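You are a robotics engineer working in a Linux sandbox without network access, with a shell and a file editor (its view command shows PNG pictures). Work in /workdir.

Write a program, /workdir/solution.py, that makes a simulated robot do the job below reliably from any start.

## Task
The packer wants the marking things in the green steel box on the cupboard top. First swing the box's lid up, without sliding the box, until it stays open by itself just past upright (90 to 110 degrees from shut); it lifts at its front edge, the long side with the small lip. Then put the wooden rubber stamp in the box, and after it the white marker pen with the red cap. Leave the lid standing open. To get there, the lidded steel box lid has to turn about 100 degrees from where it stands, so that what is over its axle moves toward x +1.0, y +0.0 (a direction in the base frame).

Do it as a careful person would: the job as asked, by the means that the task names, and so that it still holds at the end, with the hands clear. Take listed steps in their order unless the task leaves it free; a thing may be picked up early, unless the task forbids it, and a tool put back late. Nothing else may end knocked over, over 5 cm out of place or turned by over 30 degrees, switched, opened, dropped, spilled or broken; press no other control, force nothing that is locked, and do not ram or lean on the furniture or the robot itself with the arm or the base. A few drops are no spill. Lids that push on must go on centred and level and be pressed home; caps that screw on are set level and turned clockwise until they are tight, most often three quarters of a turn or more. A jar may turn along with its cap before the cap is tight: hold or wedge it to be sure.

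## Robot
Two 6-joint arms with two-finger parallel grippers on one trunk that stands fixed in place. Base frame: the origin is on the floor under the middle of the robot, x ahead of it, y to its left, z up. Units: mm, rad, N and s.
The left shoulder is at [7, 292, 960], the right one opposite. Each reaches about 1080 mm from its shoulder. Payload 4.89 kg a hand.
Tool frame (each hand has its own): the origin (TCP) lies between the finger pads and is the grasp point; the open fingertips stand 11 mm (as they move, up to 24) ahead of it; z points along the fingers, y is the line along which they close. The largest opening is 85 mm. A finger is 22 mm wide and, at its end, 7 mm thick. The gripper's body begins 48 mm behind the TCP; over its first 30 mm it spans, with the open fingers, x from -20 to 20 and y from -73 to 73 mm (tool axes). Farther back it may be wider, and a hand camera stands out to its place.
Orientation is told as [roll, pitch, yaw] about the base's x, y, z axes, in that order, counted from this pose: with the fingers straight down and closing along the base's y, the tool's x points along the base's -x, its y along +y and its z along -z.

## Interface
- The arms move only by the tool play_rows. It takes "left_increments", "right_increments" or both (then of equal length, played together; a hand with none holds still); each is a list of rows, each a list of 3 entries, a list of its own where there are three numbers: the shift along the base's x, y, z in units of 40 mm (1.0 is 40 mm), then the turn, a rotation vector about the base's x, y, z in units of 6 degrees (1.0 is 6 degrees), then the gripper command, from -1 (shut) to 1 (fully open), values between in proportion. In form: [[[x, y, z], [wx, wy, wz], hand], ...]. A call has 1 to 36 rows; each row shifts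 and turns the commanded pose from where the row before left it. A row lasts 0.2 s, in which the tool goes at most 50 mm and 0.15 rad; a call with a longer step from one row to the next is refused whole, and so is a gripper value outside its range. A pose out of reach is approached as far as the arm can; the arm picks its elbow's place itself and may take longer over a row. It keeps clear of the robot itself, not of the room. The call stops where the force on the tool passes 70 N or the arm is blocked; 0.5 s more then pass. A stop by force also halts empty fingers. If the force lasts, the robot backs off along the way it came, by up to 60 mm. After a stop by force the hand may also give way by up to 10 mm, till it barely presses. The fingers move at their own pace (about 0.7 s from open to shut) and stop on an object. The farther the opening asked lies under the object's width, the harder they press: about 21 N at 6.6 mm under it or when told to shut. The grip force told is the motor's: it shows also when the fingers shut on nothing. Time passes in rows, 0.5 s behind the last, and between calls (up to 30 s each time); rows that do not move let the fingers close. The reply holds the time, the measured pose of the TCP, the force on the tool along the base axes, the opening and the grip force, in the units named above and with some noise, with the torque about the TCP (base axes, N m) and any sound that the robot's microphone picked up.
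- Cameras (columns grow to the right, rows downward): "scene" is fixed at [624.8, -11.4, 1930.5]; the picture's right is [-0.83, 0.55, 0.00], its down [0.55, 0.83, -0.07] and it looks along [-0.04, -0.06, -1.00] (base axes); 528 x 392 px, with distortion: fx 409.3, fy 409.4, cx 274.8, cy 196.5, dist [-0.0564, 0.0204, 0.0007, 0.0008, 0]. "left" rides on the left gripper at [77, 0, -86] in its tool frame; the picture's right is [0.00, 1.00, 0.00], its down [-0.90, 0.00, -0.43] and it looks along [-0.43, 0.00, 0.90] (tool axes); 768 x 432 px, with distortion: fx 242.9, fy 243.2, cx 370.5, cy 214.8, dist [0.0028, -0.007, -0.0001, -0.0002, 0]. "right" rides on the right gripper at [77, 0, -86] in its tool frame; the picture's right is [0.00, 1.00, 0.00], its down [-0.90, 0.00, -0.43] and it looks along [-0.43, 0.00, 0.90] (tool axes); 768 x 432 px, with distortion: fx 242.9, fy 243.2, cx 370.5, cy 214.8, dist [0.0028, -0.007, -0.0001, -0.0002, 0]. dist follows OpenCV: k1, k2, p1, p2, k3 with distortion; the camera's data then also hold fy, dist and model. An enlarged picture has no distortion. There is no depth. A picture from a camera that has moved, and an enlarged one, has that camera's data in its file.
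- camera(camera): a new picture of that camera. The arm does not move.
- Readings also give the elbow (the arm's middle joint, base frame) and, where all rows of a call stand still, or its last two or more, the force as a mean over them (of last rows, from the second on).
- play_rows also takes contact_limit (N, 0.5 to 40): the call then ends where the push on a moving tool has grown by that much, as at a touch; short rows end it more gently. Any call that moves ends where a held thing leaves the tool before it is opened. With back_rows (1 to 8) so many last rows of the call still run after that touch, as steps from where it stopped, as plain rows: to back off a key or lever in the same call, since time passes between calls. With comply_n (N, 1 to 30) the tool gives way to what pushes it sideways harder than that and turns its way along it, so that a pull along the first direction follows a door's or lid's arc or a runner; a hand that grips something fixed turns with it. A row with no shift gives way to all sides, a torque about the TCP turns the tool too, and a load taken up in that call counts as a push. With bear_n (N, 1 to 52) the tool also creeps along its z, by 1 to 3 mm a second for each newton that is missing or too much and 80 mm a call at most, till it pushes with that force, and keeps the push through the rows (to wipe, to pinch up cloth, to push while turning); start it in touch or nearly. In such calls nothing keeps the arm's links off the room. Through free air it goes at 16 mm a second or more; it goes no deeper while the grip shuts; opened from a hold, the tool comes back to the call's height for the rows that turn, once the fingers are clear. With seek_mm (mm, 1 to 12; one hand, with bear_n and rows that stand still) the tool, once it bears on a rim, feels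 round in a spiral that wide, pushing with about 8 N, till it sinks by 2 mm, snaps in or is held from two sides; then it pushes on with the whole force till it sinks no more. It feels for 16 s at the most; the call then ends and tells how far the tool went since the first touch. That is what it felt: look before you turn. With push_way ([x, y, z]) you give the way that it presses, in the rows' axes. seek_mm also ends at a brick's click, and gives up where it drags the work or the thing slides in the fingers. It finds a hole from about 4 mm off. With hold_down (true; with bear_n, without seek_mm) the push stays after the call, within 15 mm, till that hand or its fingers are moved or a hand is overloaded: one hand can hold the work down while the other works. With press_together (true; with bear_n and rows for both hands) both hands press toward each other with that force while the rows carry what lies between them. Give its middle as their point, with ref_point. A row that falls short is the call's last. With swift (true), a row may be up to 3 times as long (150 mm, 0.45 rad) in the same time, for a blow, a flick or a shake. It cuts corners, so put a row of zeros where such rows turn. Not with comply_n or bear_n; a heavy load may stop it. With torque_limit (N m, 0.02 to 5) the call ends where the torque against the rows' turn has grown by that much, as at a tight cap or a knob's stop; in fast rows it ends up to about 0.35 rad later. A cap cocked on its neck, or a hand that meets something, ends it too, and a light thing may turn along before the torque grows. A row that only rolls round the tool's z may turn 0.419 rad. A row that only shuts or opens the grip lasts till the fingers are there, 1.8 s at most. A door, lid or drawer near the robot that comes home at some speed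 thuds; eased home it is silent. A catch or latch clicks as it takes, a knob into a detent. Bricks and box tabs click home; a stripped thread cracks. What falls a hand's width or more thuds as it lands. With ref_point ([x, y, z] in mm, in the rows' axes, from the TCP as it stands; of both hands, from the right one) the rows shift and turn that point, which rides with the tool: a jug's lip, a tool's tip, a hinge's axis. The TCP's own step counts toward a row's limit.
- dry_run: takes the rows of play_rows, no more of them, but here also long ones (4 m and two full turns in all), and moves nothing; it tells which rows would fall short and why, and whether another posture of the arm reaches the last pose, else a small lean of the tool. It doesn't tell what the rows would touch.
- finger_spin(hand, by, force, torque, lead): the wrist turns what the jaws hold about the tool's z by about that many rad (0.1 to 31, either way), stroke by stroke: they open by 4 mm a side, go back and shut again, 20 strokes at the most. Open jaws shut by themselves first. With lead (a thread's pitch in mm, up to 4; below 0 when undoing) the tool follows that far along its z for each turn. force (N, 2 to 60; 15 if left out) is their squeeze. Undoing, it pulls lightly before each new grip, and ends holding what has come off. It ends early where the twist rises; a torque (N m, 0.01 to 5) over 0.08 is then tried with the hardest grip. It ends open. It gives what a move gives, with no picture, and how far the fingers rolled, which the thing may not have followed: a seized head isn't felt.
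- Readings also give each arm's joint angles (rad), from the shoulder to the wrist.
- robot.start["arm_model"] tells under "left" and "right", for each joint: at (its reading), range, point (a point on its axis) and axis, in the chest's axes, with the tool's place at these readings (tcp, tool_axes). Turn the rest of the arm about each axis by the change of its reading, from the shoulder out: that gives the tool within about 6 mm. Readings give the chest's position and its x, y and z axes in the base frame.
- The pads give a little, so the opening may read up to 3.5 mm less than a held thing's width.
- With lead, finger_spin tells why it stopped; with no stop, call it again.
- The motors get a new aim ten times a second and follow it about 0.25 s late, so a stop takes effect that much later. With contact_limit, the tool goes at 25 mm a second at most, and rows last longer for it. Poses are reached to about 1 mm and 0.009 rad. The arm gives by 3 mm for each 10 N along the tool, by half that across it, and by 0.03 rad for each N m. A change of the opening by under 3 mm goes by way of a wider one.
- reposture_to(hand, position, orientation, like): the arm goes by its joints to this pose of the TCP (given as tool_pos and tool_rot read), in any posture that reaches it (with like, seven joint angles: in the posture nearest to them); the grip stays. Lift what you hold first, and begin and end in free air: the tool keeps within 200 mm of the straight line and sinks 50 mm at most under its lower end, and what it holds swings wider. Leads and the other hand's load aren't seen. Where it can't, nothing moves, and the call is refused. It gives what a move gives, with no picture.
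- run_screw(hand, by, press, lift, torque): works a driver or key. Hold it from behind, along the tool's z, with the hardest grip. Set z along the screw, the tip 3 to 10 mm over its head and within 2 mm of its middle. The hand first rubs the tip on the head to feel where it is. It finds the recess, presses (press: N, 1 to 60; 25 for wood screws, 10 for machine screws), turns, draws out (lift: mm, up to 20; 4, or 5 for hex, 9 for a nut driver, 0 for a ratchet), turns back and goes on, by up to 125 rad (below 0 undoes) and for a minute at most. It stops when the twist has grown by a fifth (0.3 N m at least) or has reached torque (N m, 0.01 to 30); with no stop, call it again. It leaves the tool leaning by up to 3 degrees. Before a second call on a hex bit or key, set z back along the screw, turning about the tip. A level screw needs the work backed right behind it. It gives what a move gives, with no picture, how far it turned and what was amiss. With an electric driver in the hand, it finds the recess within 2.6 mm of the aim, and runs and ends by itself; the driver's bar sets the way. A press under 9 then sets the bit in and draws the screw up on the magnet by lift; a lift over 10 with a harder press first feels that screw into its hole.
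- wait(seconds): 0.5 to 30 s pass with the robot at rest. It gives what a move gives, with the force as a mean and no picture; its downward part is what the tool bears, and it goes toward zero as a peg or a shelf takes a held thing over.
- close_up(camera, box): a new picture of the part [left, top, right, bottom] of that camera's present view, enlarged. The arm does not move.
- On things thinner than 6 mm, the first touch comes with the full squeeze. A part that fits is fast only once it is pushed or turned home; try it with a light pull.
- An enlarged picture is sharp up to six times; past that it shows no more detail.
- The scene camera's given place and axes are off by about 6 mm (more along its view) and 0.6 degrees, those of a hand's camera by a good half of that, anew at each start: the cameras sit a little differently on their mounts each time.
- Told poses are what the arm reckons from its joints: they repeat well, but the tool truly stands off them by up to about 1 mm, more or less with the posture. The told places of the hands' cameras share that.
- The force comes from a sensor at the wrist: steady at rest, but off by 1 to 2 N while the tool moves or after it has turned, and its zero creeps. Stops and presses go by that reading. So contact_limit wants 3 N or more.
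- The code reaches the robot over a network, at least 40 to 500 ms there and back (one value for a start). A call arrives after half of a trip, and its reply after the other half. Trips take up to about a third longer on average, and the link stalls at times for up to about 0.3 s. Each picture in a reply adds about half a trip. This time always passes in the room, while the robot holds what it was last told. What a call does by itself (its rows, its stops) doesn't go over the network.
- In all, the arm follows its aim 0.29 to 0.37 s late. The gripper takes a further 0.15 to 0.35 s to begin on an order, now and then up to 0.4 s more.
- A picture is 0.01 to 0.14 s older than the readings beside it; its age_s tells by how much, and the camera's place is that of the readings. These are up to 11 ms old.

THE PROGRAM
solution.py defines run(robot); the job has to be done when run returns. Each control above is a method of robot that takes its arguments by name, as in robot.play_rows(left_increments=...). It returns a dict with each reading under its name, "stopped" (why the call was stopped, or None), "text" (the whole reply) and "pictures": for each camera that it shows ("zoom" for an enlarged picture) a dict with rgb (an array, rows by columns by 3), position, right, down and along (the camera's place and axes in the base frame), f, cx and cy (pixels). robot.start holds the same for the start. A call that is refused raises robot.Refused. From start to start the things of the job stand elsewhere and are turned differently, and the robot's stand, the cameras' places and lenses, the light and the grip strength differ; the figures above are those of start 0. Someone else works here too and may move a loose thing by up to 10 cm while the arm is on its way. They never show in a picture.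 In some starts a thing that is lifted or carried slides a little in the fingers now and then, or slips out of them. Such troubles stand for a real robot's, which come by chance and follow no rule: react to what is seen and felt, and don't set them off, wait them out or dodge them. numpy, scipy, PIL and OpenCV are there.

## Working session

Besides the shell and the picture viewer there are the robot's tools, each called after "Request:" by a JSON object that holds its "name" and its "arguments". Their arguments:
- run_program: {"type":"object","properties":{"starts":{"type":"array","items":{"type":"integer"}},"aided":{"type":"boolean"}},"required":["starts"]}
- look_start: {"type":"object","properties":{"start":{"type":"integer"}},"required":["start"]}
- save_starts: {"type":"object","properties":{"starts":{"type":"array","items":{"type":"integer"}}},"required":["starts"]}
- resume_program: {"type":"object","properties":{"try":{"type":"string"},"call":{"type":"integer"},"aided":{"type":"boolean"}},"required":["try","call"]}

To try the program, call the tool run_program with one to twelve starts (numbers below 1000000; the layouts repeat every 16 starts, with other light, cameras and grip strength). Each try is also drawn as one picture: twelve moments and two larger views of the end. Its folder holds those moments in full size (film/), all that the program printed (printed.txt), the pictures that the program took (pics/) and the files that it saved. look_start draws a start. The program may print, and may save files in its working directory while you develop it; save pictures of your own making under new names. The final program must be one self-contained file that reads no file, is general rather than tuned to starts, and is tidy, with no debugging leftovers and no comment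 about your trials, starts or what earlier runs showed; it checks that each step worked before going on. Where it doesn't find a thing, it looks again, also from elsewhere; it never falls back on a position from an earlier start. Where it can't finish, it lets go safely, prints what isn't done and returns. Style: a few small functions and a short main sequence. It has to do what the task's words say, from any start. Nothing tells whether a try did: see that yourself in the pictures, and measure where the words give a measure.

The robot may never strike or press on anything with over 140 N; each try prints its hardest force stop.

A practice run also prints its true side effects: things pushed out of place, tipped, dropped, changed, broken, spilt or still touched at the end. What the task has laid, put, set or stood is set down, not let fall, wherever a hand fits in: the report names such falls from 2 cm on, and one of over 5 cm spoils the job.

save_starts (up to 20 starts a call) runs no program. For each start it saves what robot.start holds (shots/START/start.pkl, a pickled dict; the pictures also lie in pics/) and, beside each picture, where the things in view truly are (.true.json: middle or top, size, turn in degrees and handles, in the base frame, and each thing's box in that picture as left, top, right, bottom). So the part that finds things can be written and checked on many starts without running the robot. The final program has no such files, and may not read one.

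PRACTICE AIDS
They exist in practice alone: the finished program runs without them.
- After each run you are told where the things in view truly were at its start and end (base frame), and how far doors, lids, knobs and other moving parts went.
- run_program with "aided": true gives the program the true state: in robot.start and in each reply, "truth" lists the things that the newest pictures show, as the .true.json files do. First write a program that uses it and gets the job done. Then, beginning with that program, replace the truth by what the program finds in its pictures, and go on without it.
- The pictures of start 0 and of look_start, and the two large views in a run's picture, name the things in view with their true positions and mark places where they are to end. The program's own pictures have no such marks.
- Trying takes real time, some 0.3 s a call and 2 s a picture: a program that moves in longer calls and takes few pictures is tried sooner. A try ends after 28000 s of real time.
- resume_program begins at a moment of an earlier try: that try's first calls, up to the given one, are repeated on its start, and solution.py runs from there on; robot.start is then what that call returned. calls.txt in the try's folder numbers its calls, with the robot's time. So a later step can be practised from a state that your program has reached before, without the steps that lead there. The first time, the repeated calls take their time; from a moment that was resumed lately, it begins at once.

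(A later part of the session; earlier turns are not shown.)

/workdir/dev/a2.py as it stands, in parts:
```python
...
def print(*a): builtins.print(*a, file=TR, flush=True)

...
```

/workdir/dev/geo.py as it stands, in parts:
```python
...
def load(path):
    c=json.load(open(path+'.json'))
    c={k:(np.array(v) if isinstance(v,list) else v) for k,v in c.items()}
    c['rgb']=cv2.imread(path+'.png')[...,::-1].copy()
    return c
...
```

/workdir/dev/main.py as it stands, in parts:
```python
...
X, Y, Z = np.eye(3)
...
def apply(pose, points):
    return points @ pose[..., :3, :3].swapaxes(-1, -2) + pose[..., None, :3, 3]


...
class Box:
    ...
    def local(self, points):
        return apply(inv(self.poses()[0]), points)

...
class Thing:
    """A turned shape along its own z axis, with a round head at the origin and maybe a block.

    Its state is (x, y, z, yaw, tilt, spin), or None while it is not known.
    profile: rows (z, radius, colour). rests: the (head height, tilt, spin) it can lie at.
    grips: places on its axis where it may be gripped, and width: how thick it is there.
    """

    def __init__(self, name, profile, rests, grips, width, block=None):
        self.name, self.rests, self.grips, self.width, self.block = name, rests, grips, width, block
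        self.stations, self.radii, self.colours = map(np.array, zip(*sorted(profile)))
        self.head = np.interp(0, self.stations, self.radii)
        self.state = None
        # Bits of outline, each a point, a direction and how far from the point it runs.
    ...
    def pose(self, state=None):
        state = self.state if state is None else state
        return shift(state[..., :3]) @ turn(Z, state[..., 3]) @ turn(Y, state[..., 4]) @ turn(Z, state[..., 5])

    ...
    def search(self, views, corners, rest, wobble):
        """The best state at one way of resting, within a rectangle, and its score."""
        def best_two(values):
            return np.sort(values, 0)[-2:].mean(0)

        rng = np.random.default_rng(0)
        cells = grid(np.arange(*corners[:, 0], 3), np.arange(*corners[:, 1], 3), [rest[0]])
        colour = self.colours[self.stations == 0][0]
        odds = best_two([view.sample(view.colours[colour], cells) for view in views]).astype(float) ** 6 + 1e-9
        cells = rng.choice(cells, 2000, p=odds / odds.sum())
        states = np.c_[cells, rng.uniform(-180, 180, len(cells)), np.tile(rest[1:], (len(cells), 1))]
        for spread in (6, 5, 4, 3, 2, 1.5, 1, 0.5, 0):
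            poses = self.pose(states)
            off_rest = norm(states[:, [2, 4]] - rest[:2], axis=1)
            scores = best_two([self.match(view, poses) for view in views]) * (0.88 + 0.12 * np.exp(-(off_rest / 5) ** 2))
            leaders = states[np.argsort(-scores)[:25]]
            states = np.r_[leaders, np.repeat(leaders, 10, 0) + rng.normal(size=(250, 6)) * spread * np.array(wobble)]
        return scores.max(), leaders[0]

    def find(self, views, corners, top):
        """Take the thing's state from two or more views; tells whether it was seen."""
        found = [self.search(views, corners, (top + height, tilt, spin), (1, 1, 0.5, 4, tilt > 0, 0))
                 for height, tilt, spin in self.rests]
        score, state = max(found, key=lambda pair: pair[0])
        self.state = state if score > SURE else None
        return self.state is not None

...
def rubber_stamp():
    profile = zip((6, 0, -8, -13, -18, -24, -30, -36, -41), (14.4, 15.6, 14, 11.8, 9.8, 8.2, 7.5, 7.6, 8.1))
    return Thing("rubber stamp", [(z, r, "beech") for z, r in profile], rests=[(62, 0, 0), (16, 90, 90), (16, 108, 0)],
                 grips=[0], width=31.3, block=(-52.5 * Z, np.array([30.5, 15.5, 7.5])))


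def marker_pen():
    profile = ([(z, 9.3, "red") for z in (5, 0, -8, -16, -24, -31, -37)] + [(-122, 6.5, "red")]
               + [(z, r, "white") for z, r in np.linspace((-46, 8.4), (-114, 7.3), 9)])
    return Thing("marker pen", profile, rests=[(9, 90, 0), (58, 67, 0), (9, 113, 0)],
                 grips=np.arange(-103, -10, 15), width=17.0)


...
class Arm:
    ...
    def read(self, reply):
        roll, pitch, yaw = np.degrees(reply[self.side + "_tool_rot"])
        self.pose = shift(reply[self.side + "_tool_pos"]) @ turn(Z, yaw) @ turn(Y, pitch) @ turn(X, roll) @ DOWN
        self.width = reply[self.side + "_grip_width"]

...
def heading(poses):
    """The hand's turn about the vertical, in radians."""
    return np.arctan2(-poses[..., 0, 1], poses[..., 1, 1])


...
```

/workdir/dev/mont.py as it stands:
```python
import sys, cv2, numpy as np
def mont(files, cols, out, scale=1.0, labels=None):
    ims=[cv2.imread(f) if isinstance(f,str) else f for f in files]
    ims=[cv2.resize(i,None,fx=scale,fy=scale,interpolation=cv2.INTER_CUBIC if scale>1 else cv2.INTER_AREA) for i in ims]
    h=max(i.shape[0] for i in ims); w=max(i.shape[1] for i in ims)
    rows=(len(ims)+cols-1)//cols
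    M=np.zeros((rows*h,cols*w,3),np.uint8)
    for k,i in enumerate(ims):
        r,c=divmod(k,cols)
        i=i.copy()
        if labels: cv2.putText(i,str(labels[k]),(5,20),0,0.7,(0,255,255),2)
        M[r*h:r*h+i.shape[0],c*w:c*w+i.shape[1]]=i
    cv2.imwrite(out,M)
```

```bash
cd /workdir/dev && cp main.py main_v0.py && python3 - <<'EOF'
s=open('main.py').read()
s=s.replace('''    profile: rows (z, radius, colour). rests: the (head height, tilt, spin) it can lie at.
''','''    profile: rows (z, radius, colour). rests: the (head height, tilt, spin, odds) it can lie at.
''')
s=s.replace('''np.tile(rest[1:], (len(cells), 1))]''','''np.tile(rest[1:3], (len(cells), 1))]''')
s=s.replace('''        return scores.max(), leaders[0]
''','''        state = leaders[0]
        if norm(state[[2, 4]] - rest[:2]) < 9:
            state[[2, 4]] = rest[:2]
        return scores.max(), state
''')
s=s.replace('''        found = [self.search(views, corners, (top + height, tilt, spin), (1, 1, 0.5, 4, tilt > 0, 0))
                 for height, tilt, spin in self.rests]
        score, state = max(found, key=lambda pair: pair[0])
''','''        found = [(odds, *self.search(views, corners, (top + height, tilt, spin), (1, 1, 0.5, 4, tilt > 0, 0)))
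                 for height, tilt, spin, odds in self.rests]
        _, score, state = max(found, key=lambda row: row[0] * row[1])
''')
s=s.replace('''rests=[(62, 0, 0), (16, 90, 90), (16, 108, 0)],
                 grips''','''rests=[(62, 0, 0, 1), (16, 90, 90, 1), (16, 108, 0, 1)],
                 grips''')
s=s.replace('''rests=[(9, 90, 0), (58, 67, 0), (9, 113, 0)]''','''rests=[(9, 90, 0, 1), (58, 67, 0, 0.8), (9, 113, 0, 0.8)]''')
open('main.py','w').write(s)
EOF
cat a2.py | tail -90; sed -n 1,40p /workdir/runs/013_start38/printed.txt; python3 - <<'EOF'
import pickle
L=pickle.load(open('/workdir/runs/013_start38/log.pkl','rb'))
print(L[0]['truth'])
EOF
```

```text
def park(A):
    A.go([450, 330 * A.sign, 1180], DOWN)

def tilted(A, g, zs, yaw):
    for t in range(0, 60, 5):
        R = rot('z', yaw) @ rot('y', -t) @ DOWN
        if all(A.stretch(np.array([g[0], g[1], z]), R) < 800 for z in zs): return R

def carry(A, name, dest, dyaw, lift):
    for attempt in range(3):
        g = np.array(TRUE[name]['centre'], float)
        yaw = np.degrees(np.arctan2(*(g - A.base)[1::-1]))
        A.opening = 85
        A.go(*aim(A, [g[0] - 130, g[1], TOP + 300], 15, yaw / 2)); A.look(name + '_hover')
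        for k in range(3):
            g = np.array(TRUE[name]['centre'], float)
            if name == 'rubber stamp':
                if TRUE[name]['tilt'] > 10: print('LYING', TRUE[name]); return
                w = 30; g[2] += 22; R = tilted(A, g, [g[2] + lift + 10], yaw); p = g - R[:, 2] * 8; A.opening = 65
            else:
                w = 18; R = tilted(A, g, [g[2] + lift + 20], (TRUE[name]['yaw'] + 90) % 180 - 90); p = g - R[:, 2] * 16 + UP * 11 * np.hypot(*R[:2, 2]); A.opening = 50
            A.go(p + UP * 70, R); A.look(name + '_pre')
            if np.linalg.norm(np.array(TRUE[name]['centre'])[:2] - g[:2]) < 3: break
        A.go(p + UP * 25); A.go(p, step=8, contact_limit=5); A.look(name + '_at')
        A.grip(0); A.look(name + '_shut')
        if A.width < w - 8:
            A.grip(60); A.go(p + UP * 100); continue
        Q = rot('z', dyaw - np.degrees(np.arctan2(-R[0, 1], R[1, 1]))) @ R
        q = np.array([dest[0], dest[1], g[2] + dest[2] - TOP]) + Q @ R.T @ (p - g)
        if A.go(p + UP * lift, step=20) or A.go([min(p[0], q[0]), p[1], p[2] + lift], Q, step=25) or A.go([q[0], q[1], p[2] + lift], Q, step=25):
            A.grip(60); A.go(A.p + UP * 40); continue
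        A.look(name + '_held')
        A.go(q + UP * 25, step=20); A.go(q - UP * 8, step=3, contact_limit=3); print('down', A.p - q)
        A.grip(w + 22); A.go(A.p + UP * 90, step=20)
        return


def survey(L, R, c, tag):
    for A in (L, R):
        for dx, dy, z, pitch in ((-130, 110, 370, 10), (-60, 300, 400, 5), (-130, 490, 370, 10)):
            A.opening = 85
            A.go(*aim(A, c + [dx, dy * A.sign, z], pitch)); A.look(tag)
        park(A)
    L.look(tag, 'scene')

def toss(A, name, dest, tilt, yaw):
    g = np.array(TRUE[name]['centre'], float)
    T = TRUE[name]
    az = np.degrees(np.arctan2(*(g - A.base)[1::-1]))
    if name == 'rubber stamp':
        g = np.array(T['handles'][0], float)
        if T['tilt'] > 10: az = (T['yaw'] + (90 if T['tilt'] < 100 else 0) + 90) % 180 - 90
        R = tilted(A, g, [g[2] + 120], az); p = g - R[:, 2] * 10; A.opening = 65
    else:
        R = tilted(A, g, [g[2] + 120], (T['yaw'] + 90) % 180 - 90); p = g - R[:, 2] * 16 + UP * 11 * np.hypot(*R[:2, 2]); A.opening = 50
    A.go([p[0], p[1], TOP + 260], R); A.go(p + UP * 70, R); A.look(name + '_pre')
    A.go(p + UP * 25); A.go(p, step=8, contact_limit=5); A.look(name + '_at'); A.grip(0)
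    A.go(p + UP * 110)
    Q = rot('z', yaw) @ rot('y', -tilt) @ DOWN
    A.go([dest[0], dest[1], A.p[2]], Q); A.go(dest, Q, step=20); A.grip(70); A.go(A.p + UP * 150)
    hover(A, name)

def hover(A, name):
    A.opening = 85
    g = np.array(TRUE[name]['centre'], float)
    for dy in (-70, 70):
        A.go(*aim(A, [min(g[0] - 150, C[0] - 60), g[1] + dy, TOP + 320], 12)); A.look(name + '_hover')

def run(robot):
    global C
    watch(robot.start)
    L, R = Arm(robot, 'left'), Arm(robot, 'right')
    C = c = np.array(TRUE['lidded steel box lid']['pivot']) - [86, 0, 54]
    rng = np.random.default_rng(int(robot.start['pictures']['scene']['rgb'].sum()))
    for s in ('scene', 'left', 'right'):
        LOG.append(dict(tag='start', side=s, pic=robot.start['pictures'][s], truth=dict(TRUE)))
    try:
        survey(L, R, c, 'survey')
        hover(R, 'rubber stamp')
        toss(R, 'rubber stamp', c + [rng.uniform(-10, 60), rng.uniform(-400, -240), 105], rng.uniform(38, 50), rng.uniform(-50, 50)); park(R)
        hover(L, 'marker pen')
        toss(L, 'marker pen', c + [rng.uniform(-30, 10), rng.uniform(210, 250), 60], 5, rng.uniform(-70, 70)); park(L)
        A = L if c[1] >= 0 else R
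        open_lid(A, c); park(A)
        survey(L, R, c, 'survey2')
        toss(R, 'rubber stamp', c + [rng.uniform(-10, 10), rng.uniform(-50, -10), 100], 0, rng.uniform(-50, 50)); park(R)
        toss(L, 'marker pen', c + [-15, 30, 90], 0, rng.uniform(-70, 70)); park(L)
    finally:
        pickle.dump(LOG, open('log.pkl', 'wb'))
{'lidded steel box lid': {'name': 'lidded steel box lid', 'centre': [798.0, 0.0, 926.0], 'handles': [[713.0, 0.0, 910.0]], 'moves': 'turns', 'axis': [0.0, 1.0, 0.0], 'pivot': [886.0, 0.0, 904.0], 'now': -0.0, 'shut_open': [0.0, 105.0]}, 'rubber stamp': {'name': 'rubber stamp', 'centre': [936.0, -45.0, 889.0], 'size': [62.0, 32.0, 78.0], 'yaw': -114.0, 'tilt': 0, 'foot_top_z': [850.0, 928.0], 'handles': [[936.0, -45.0, 911.0]]}, 'marker pen': {'name': 'marker pen', 'centre': [800.0, 240.0, 859.0], 'size': [135.0, 20.0, 18.0], 'yaw': 180.0, 'tilt': 0, 'foot_top_z': [850.0, 868.0]}}
```

```bash
cd /workdir/dev && cat > wrap.py <<'EOF'


# ======== development wrapper ========
import pickle, time, traceback
TRUE, LOG = {}, []
np.set_printoptions(precision=1, suppress=True, linewidth=200)
def _watch(r):
    for t in r.get('truth', None) or []:
        TRUE[t['name']] = t
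class Proxy:
    def __init__(s, robot):
        s._r = robot; s.start = robot.start; s.Refused = robot.Refused; s.n = 0; s.clock = 0; _watch(robot.start)
    def __getattr__(s, name):
        def f(**k):
            r = getattr(s._r, name)(**k); s.n += 1; _watch(r); s.clock = r.get('clock', s.clock)
            if name == 'play_rows':
                side = 'left' if 'left_increments' in k else 'right'
                if r['stopped']: print('   #%d STOP' % s.n, side, r['stopped'][:110], np.array(r[side + '_tool_pos']), 'F', r[side + '_ft_force'], 'w', r[side + '_grip_width'])
                if r.get('sound') or 'sound' in r['text']: print('   #%d SOUND' % s.n, [l for l in r['text'].split('\n') if 'sound' in l])
            return r
        return f
def _err(th):
    if th.state is None or th.name not in TRUE: return None
    t = TRUE[th.name]
    c = th.state[:3] if th.block is not None else apply(th.pose(), -58.5 * Z[None])[0]
    k = np.array(t['handles'][0] if th.block is not None else t['centre'])
    return 'err %s true %s tilt %s yaw %s' % (c - k, k, t['tilt'], t['yaw'])
def _patch(owner, name, after):
    old = getattr(owner, name) if not isinstance(owner, dict) else owner[name]
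    def new(*a, **k):
        t0 = time.process_time(); r = old(*a, **k); after(r, time.process_time() - t0, *a, **k); return r
    if isinstance(owner, dict): owner[name] = new
    else: setattr(owner, name, new)
SC = []
_patch(Thing, 'search', lambda r, t, *a: SC.append(round(float(r[0]), 2)))
def _found(r, t, th, *a):
    print('#%d' % PX.n, 'find' if len(a) > 1 else 'recheck', th.name, SC, th.state, _err(th), '' if len(a) > 1 else r); SC.clear()
_patch(Thing, 'find', _found); _patch(Thing, 'recheck', _found)
def _fit(r, t, box, *a, **k):
    T = TRUE.get('lidded steel box lid')
    print('#%d' % PX.n, 'box', r, box.state, T and ('err', box.state[:3] - (np.array(T['pivot']) - [86, 0, 54]), 'lid', T['now']))
_patch(Box, 'fit', _fit)
def _desc(p):
    return '%s hd %.0f lean %.0f' % (p[:3, 3], np.degrees(heading(p)), np.degrees(np.arccos(-p[2, 2])))
G = globals()
_patch(G, 'plan_grasp', lambda r, t, b, arm, th, *a: print('#%d' % PX.n, 'GRASP', arm.side, _desc(r[0]), 'open', r[1:], '%.1fs' % t))
_patch(G, 'plan_place', lambda r, t, *a: print('#%d' % PX.n, 'PLACE', _desc(r), '%.1fs' % t))
_patch(G, 'plan_route', lambda r, t, b, *a: print('#%d' % PX.n, 'ROUTE', len(r), 'top z %.0f' % max(p[2, 3] - b.top for p in r), '%.1fs' % t))
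_patch(G, 'pick_up', lambda r, t, b, arm, *a: print('#%d' % PX.n, 'picked', r, 'width', arm.width, _desc(arm.pose)))
_patch(G, 'set_down', lambda r, t, b, arm, *a: print('#%d' % PX.n, 'set down', _desc(arm.pose)))
_patch(G, 'swing_lid', lambda r, t, b, arm, *a: print('#%d' % PX.n, 'swung', _desc(arm.pose)))
_patch(Bench, 'map_clutter', lambda r, t, b, *a: print('clutter', len(b.clutter), 'spots', b.box.local(b.free_spots)[:, :2].round().astype(int).tolist()))
_patch(Arm, 'look', lambda r, t, arm: None)
_run = run
def run(robot):
    global PX
    PX = Proxy(robot)
    try:
        if 'prelude' in G: G['prelude'](PX)
        _run(PX)
    except Exception:
        traceback.print_exc(); print(traceback.format_exc())
    print('calls', PX.n, 'clock', PX.clock)
EOF
cat > mk.sh <<'EOF'
#!/bin/bash
cd /workdir/dev; cat main.py wrap.py "$@" > ../solution.py; python3 -m py_compile ../solution.py && echo built
EOF
chmod +x mk.sh; ./mk.sh
```

```text
built
```

Request:
{"name": "run_program", "arguments": {"starts": [0,3], "aided": true}}

```text
start 0: the program ran to its end; ended at 183 s after 79 calls; force stops 0; side effects: none; picture: runs/014_start0/film.png
truly, at the start (base frame, mm): lidded steel box lid middle [798.0, -50.0, 926.0], turned to -0.0 degrees (shut 0.0, open 105.0); rubber stamp middle [853.0, -327.0, 889.0], turned -103.0 degrees; marker pen middle [800.0, 190.0, 859.0], turned 180.0 degrees
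truly, at the end (base frame, mm): lidded steel box lid middle [930.0, -50.0, 984.0], turned to 105.0 degrees (shut 0.0, open 105.0); rubber stamp middle [820.0, -111.0, 893.0], turned -103.0 degrees; cash box top [800.0, -50.0, 854.0], turned -90.0 degrees; marker pen middle [799.0, -6.0, 863.0], turned -136.0 degrees
truly, parts that move: lidded steel box lid turns from 0 (shut) to 105 (open) degrees: -0 at the start, -0 to 105 on the way, 105 at the end; kitchen scale tare button slides from 0 (shut) to 2 (open) mm: -0 at the start, -0 to -0 on the way, -0 at the end; right packing cupboard door turns from 0 (shut) to 108 (open) degrees: 0 at the start, 0 to 0 on the way, 0 at the end; left packing cupboard door turns from 0 (shut) to 108 (open) degrees: 0 at the start, 0 to 0 on the way, 0 at the end
27.  911.] tilt 0 yaw -103.0 
#40 GRASP right [ 852.  -326.4  919.4] hd -0 lean 0 open (np.float64(65.3),) 0.5s
#42 recheck rubber stamp [0.38] [ 853.2 -327.1  911.    76.7    0.     0. ] err [ 0.2 -0.1 -0. ] true [ 853. -327.  911.] tilt 0 yaw -103.0 [ 1.1 -0.7  0. ]
#44 recheck rubber stamp [0.39] [ 852.7 -326.1  911.  -104.4    0.     0. ] err [-0.3  0.9 -0. ] true [ 853. -327.  911.] tilt 0 yaw -103.0 [-0.4  1.   0. ]
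#45 picked True width 31.2 [ 852.4 -326.6  920.3] hd 0 lean 0
#45 PLACE [ 820.2 -109.3  923.3] hd 0 lean 0 1.0s
#45 ROUTE 17 top z 144 0.1s
   #47 STOP right stopped in row 19 (right hand): the force on the tool changed by as much as was asked; the commanded pose now  [ 820.1 -109.1  924.3] F [0.0, 0.0, 0.6] w 31.2
#48 set down [ 819.5 -109.7  924.3] hd 0 lean 0
#54 box True [799.1 -49.  849.    0.5 105.6] ('err', array([-0.9,  1. , -1. ]), 'lid', 105.0)
#54 find rubber stamp [0.55, 0.24, 0.31] [ 821.4 -109.9  911.    80.     0.     0. ] err [ 1.4  1.1 -4. ] true [ 820. -111.  915.] tilt 0 yaw -103.0 
Done: put the stamp in the box
#59 find marker pen [0.61, 0.29, 0.58] [ 742.3  187.9  858.  -181.4   90.     0. ] err [ 0.7 -3.5 -1. ] true [800. 190. 859.] tilt 0 yaw 180.0 
#59 GRASP left [794.6 186.6 876.8] hd -1 lean 20 open (np.float64(51.0),) 0.1s
#61 recheck marker pen [0.58] [741.1 187.2 858.  179.9  90.    0. ] err [-0.4 -2.9 -1. ] true [800. 190. 859.] tilt 0 yaw 180.0 [-1.2 -0.7  0. ]
#63 recheck marker pen [0.56] [ 741.2  187.6  858.  -180.4   90.     0. ] err [-0.3 -2.9 -1. ] true [800. 190. 859.] tilt 0 yaw 180.0 [0.1 0.4 0. ]
#64 picked True width 16.8 [792.4 187.4 876.8] hd -1 lean 20
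#64 PLACE [794.7 -13.2 881.1] hd 44 lean 20 1.1s
#64 ROUTE 24 top z 101 0.1s
   #66 STOP left stopped in row 16 (left hand): the force on the tool changed by as much as was asked; the commanded pose now l [795.  -12.8 880.8] F [-0.2, 0.2, 1.0] w 16.8
#67 set down [795.  -12.8 880.8] hd 44 lean 20
#74 box True [799.8 -48.6 849.    0.2  74.3] ('err', array([-0.2,  1.4, -1. ]), 'lid', 105.0)
#74 find marker pen [0.63, 0.33, 0.59] [ 758.4  -45.8  858.  -134.7   90.     0. ] err [ 0.6  1.7 -5. ] true [799.  -6. 863.] tilt 0 yaw -136.0 
Done: put the marker in the box
#78 box True [799.  -48.8 849.    0.5 107.4] ('err', array([-1. ,  1.2, -1. ]), 'lid', 105.0)
#78 find rubber stamp [0.53, 0.24, 0.29] [ 821.5 -109.5  911.    80.8    0.     0. ] err [ 1.5  1.5 -4. ] true [ 820. -111.  915.] tilt 0 yaw -103.0 
Done: check the result
calls 79 clock 182.7

start 3: the program ran to its end; ended at 198 s after 91 calls; force stops 0; side effects: none; picture: runs/014_start3/film.png
truly, at the start (base frame, mm): lidded steel box lid middle [848.0, 50.0, 926.0], turned to -0.0 degrees (shut 0.0, open 105.0); rubber stamp middle [826.0, -153.0, 889.0], turned -157.0 degrees; marker pen middle [850.0, 290.0, 859.0], turned 180.0 degrees
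truly, at the end (base frame, mm): lidded steel box lid middle [980.0, 50.0, 984.0], turned to 105.0 degrees (shut 0.0, open 105.0); rubber stamp middle [822.0, -31.0, 893.0], turned 173.0 degrees; cash box top [850.0, 50.0, 854.0], turned -90.0 degrees; marker pen middle [854.0, 81.0, 862.0], turned -132.0 degrees
truly, parts that move: lidded steel box lid turns from 0 (shut) to 105 (open) degrees: -0 at the start, -0 to 105 on the way, 105 at the end; kitchen scale tare button slides from 0 (shut) to 2 (open) mm: -0 at the start, -0 to -0 on the way, -0 at the end; right packing cupboard door turns from 0 (shut) to 108 (open) degrees: 0 at the start, 0 to 0 on the way, 0 at the end; left packing cupboard door turns from 0 (shut) to 108 (open) degrees: 0 at the start, 0 to 0 on the way, 0 at the end
5 0.1s
   #49 STOP right stopped in row 21 (right hand): the force on the tool changed by as much as was asked; the commanded pose now  [821.1 -31.  928.6] F [-0.9, -0.1, 0.6] w 31.4
#50 set down [821.1 -31.  928.6] hd -30 lean 0
#56 box True [849.7  49.8 852.2   0.3 106.2] ('err', array([-0.3, -0.2,  2.2]), 'lid', 105.0)
#56 find rubber stamp [0.63, 0.31, 0.34] [824.1 -31.7 914.2  -9.1   0.    0. ] err [ 2.1 -0.7 -0.8] true [822. -31. 915.] tilt 0 yaw 173.0 
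Done: put the stamp in the box
#61 find marker pen [0.48, 0.28, 0.43] [ 789.4  288.5  861.2 -179.8   90.     0. ] err [-2.1 -1.3  2.2] true [850. 290. 859.] tilt 0 yaw 180.0 
#61 GRASP left [847.4 288.7 877.7] hd 0 lean 0 open (np.float64(51.0),) 0.1s
#63 recheck marker pen [0.6] [790.8 291.  861.2 177.9  90.    0. ] err [-0.7 -1.2  2.2] true [850. 290. 859.] tilt 0 yaw 180.0 [1.5 2.5 0. ]
#65 recheck marker pen [0.5] [787.6 206.7 861.2 180.6  90.    0. ] err [-0.9  1.3  3.2] true [847. 206. 858.] tilt 162 yaw -179.0 [ -3.2 -84.3   0. ]
#65 picked False width 51.2 [849.  290.8 878.8] hd 0 lean 0
#71 find marker pen [0.62, 0.29, 0.59] [ 788.4  206.5  861.2 -178.7   90.     0. ] err [-0.1  1.8  3.2] true [847. 206. 858.] tilt 162 yaw -179.0 
#71 GRASP left [864.  212.7 884.2] hd 4 lean 19 open (np.float64(29.0),) 0.2s
#73 recheck marker pen [0.66] [ 786.2  207.6  861.2 -179.6   90.     0. ] err [-2.4  2.1  3.2] true [847. 206. 858.] tilt 162 yaw -179.0 [-2.3  1.2  0. ]
#75 recheck marker pen [0.66] [786.5 207.6 861.2 180.5  90.    0. ] err [-2.   2.1  3.2] true [847. 206. 858.] tilt 162 yaw -179.0 [ 0.4 -0.1  0. ]
#76 picked True width 15.5 [862.1 214.7 884.4] hd 4 lean 19
#76 PLACE [857.7  97.9 888.7] hd 49 lean 19 1.4s
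#76 ROUTE 20 top z 113 0.1s
   #78 STOP left stopped in row 12 (left hand): the force on the tool changed by as much as was asked; the commanded pose now l [857.9  97.7 888.6] F [-0.3, 0.0, 0.5] w 15.5
#79 set down [857.9  97.7 888.6] hd 50 lean 19
#85 box True [850.6  50.3 852.2   0.  105.6] ('err', array([0.6, 0.3, 2.2]), 'lid', 105.0)
#85 find marker pen [0.65, 0.37, 0.57] [ 813.8   37.4  861.2 -130.1   90.     0. ] err [-2.5  1.2 -0.8] true [854.  81. 862.] tilt 162 yaw -132.0 
Done: put the marker in the box
#90 box True [849.9  49.4 852.2   0.2 105.9] ('err', array([-0.1, -0.6,  2.2]), 'lid', 105.0)
#90 find rubber stamp [0.63, 0.31, 0.35] [824.1 -31.8 914.2  -7.1   0.    0. ] err [ 2.1 -0.8 -0.8] true [822. -31. 915.] tilt 0 yaw 173.0 
Done: check the result
calls 91 clock 197.5
```

View /workdir/runs/014_start0/film.png

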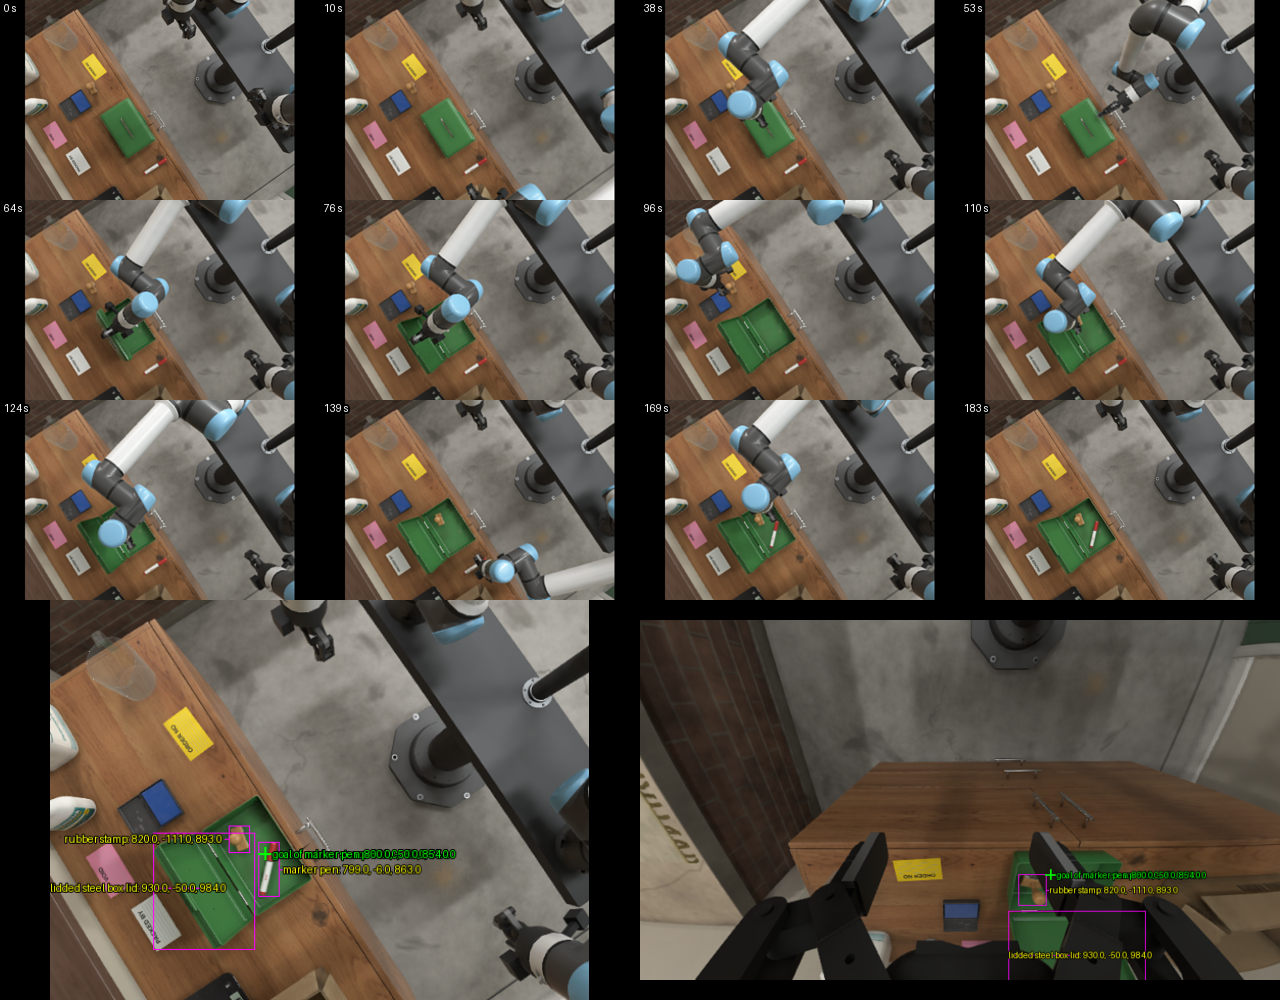

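```bash
cd /workdir/runs && cut -c1-260 014_start0/printed.txt | head -24; echo; cut -c1-260 014_start3/printed.txt | head -30; ls 014_start0/pics | tr '\n' ' '
```

```text
solution.py:397: RuntimeWarning: invalid value encountered in arcsin
  bearing = np.arctan2(wrist[..., 1], wrist[..., 0]) + self.sign * np.arcsin(134 / norm(wrist[..., :2], axis=-1))
#16 box True [800.9 -51.1 851.1  -0.    0. ] ('err', array([ 0.9, -1.1,  1.1]), 'lid', -0.0)
clutter 90926 spots [[-20, -450], [-20, -300], [-20, -270], [-20, -240], [-20, -210], [-20, -180], [-20, 180], [-20, 210], [-20, 270], [-20, 300], [-20, 330], [-20, 360], [-20, 390], [-20, 420], [-20, 450], [10, -450], [10, -300], [10, -270], [10, -240], [10, 
#16 find rubber stamp [0.39, 0.21, 0.26] [ 849.6 -327.6  913.1   76.5    0.     0. ] err [-3.4 -0.6  2.1] true [ 853. -327.  911.] tilt 0 yaw -103.0 
#16 find marker pen [0.6, 0.32, 0.55] [ 742.9  188.9  860.1 -182.1   90.     0. ] err [ 1.4 -3.3  1.1] true [800. 190. 859.] tilt 0 yaw 180.0 
Done: find the box
#20 box True [800.  -49.  849.    0.2   0. ] ('err', array([ 0.,  1., -1.]), 'lid', -0.0)
   #23 STOP right stopped in row 9 (right hand): the force on the tool changed by as much as was asked; the commanded pose now l [700.3 -64.5 923.5] F [-0.4, -0.1, 0.0] w 50.4
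#30 swung [ 924.9  -63.7 1079.6] hd 90 lean 45
#36 box True [800.3 -48.9 849.    0.2 105.7] ('err', array([ 0.3,  1.1, -1. ]), 'lid', 105.0)
Done: open the lid
#40 find rubber stamp [0.3, 0.15, 0.2] [ 852.  -326.4  911.   -98.5    0.     0. ] err [-1.   0.6 -0. ] true [ 853. -327.  911.] tilt 0 yaw -103.0 
#40 GRASP right [ 852.  -326.4  919.4] hd -0 lean 0 open (np.float64(65.3),) 0.5s
#42 recheck rubber stamp [0.38] [ 853.2 -327.1  911.    76.7    0.     0. ] err [ 0.2 -0.1 -0. ] true [ 853. -327.  911.] tilt 0 yaw -103.0 [ 1.1 -0.7  0. ]
#44 recheck rubber stamp [0.39] [ 852.7 -326.1  911.  -104.4    0.     0. ] err [-0.3  0.9 -0. ] true [ 853. -327.  911.] tilt 0 yaw -103.0 [-0.4  1.   0. ]
#45 picked True width 31.2 [ 852.4 -326.6  920.3] hd 0 lean 0
#45 PLACE [ 820.2 -109.3  923.3] hd 0 lean 0 1.0s
#45 ROUTE 17 top z 144 0.1s
   #47 STOP right stopped in row 19 (right hand): the force on the tool changed by as much as was asked; the commanded pose now  [ 820.1 -109.1  924.3] F [0.0, 0.0, 0.6] w 31.2
#48 set down [ 819.5 -109.7  924.3] hd 0 lean 0
#54 box True [799.1 -49.  849.    0.5 105.6] ('err', array([-0.9,  1. , -1. ]), 'lid', 105.0)
#54 find rubber stamp [0.55, 0.24, 0.31] [ 821.4 -109.9  911.    80.     0.     0. ] err [ 1.4  1.1 -4. ] true [ 820. -111.  915.] tilt 0 yaw -103.0 
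Done: put the stamp in the box

solution.py:397: RuntimeWarning: invalid value encountered in arcsin
  bearing = np.arctan2(wrist[..., 1], wrist[..., 0]) + self.sign * np.arcsin(134 / norm(wrist[..., :2], axis=-1))
#16 box True [851.1  49.1 850.6   0.1   0. ] ('err', array([ 1.1, -0.9,  0.6]), 'lid', -0.0)
clutter 90683 spots [[-20, -450], [-20, -300], [-20, -270], [-20, -240], [-20, -210], [-20, -180], [-20, 180], [-20, 210], [-20, 270], [-20, 300], [-20, 330], [-20, 360], [-20, 390], [-20, 420], [-20, 450], [10, -450], [10, -300], [10, -270], [10, -240], [10, 
#16 find rubber stamp [0.47, 0.23, 0.28] [ 827.5 -153.8  912.6 -156.7    0.     0. ] err [ 1.5 -0.8  1.6] true [ 826. -153.  911.] tilt 0 yaw -157.0 
#16 find marker pen [0.63, 0.3, 0.56] [ 791.2  285.   859.6 -182.7   90.     0. ] err [-0.3 -7.8  0.6] true [850. 290. 859.] tilt 0 yaw 180.0 
Done: find the box
#21 box True [850.7  50.1 852.2   0.    0. ] ('err', array([0.7, 0.1, 2.2]), 'lid', -0.0)
   #24 STOP left stopped in row 9 (left hand): the force on the tool changed by as much as was asked; the commanded pose now li [750.6  65.2 927.2] F [-0.6, 0.3, -0.2] w 50.5
#31 swung [ 975.    65.2 1082.5] hd -90 lean 45
#37 box True [851.1  50.3 852.2  -0.1 105.1] ('err', array([1.1, 0.3, 2.2]), 'lid', 105.0)
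Done: open the lid
#42 find rubber stamp [0.47, 0.21, 0.27] [ 826.3 -154.2  914.2   23.4    0.     0. ] err [ 0.3 -1.2  3.2] true [ 826. -153.  911.] tilt 0 yaw -157.0 
#42 GRASP right [ 826.3 -154.2  922.6] hd -0 lean 0 open (np.float64(65.3),) 0.2s
#44 recheck rubber stamp [0.41] [ 825.3 -153.4  914.2 -157.7    0.     0. ] err [-0.7 -0.4  3.2] true [ 826. -153.  911.] tilt 0 yaw -157.0 [-1.   0.8  0. ]
#46 recheck rubber stamp [0.4] [ 823.7 -153.2  914.2 -159.1    0.     0. ] err [-2.3 -0.2  3.2] true [ 826. -153.  911.] tilt 0 yaw -157.0 [-1.6  0.2  0. ]
#47 picked True width 31.4 [ 824.3 -153.7  924.3] hd -0 lean 0
#47 PLACE [821.2 -30.4 927.3] hd -30 lean 0 1.3s
#47 ROUTE 15 top z 145 0.1s
   #49 STOP right stopped in row 21 (right hand): the force on the tool changed by as much as was asked; the commanded pose now  [821.1 -31.  928.6] F [-0.9, -0.1, 0.6] w 31.4
#50 set down [821.1 -31.  928.6] hd -30 lean 0
#56 box True [849.7  49.8 852.2   0.3 106.2] ('err', array([-0.3, -0.2,  2.2]), 'lid', 105.0)
#56 find rubber stamp [0.63, 0.31, 0.34] [824.1 -31.7 914.2  -9.1   0.    0. ] err [ 2.1 -0.7 -0.8] true [822. -31. 915.] tilt 0 yaw 173.0 
Done: put the stamp in the box
#61 find marker pen [0.48, 0.28, 0.43] [ 789.4  288.5  861.2 -179.8   90.     0. ] err [-2.1 -1.3  2.2] true [850. 290. 859.] tilt 0 yaw 180.0 
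#61 GRASP left [847.4 288.7 877.7] hd 0 lean 0 open (np.float64(51.0),) 0.1s
#63 recheck marker pen [0.6] [790.8 291.  861.2 177.9  90.    0. ] err [-0.7 -1.2  2.2] true [850. 290. 859.] tilt 0 yaw 180.0 [1.5 2.5 0. ]
#65 recheck marker pen [0.5] [787.6 206.7 861.2 180.6  90.    0. ] err [-0.9  1.3  3.2] true [847. 206. 858.] tilt 162 yaw -179.0 [ -3.2 -84.3   0. ]
#65 picked False width 51.2 [849.  290.8 878.8] hd 0 lean 0
#71 find marker pen [0.62, 0.29, 0.59] [ 788.4  206.5  861.2 -178.7   90.     0. ] err [-0.1  1.8  3.2] true [847. 206. 858.] tilt 162 yaw -179.0 
000_left.json 000_left.png 000_right.json 000_right.png 000_scene.json 000_scene.png 003_scene.json 003_scene.png 005_left.json 005_left.png 008_left.json 008_left.png 010_left.json 010_left.png 014_right.json 014_right.png 017_right.json 017_right.png 019_right.json 019_right.png 022_right.json 022_right.png 024_right.json 024_right.png 044_right.json 044_right.png 047_right.json 047_right.png 049_right.json 049_right.png 052_right.json 052_right.png 055_right.json 055_right.png 058_right.json 058_right.png 068_right.json 068_right.png 071_right.json 071_right.png 075_left.json 075_left.png 077_left.json 077_left.png 079_left.json 079_left.png 082_left.json 082_left.png 094_right.json 094_right.png 096_right.json 096_right.png 098_right.json 098_right.png 100_right.json 100_right.png 
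```

```bash
cd /workdir/dev && python3 - <<'EOF'
from mont import mont
import glob
f=[x for x in sorted(glob.glob('/workdir/runs/014_start0/pics/*.png')) if 'scene' not in x and '/000' not in x]
mont(f,4,'m0.png',0.5,[x[-13:-4] for x in f])
EOF
```

```text
(no output)
```

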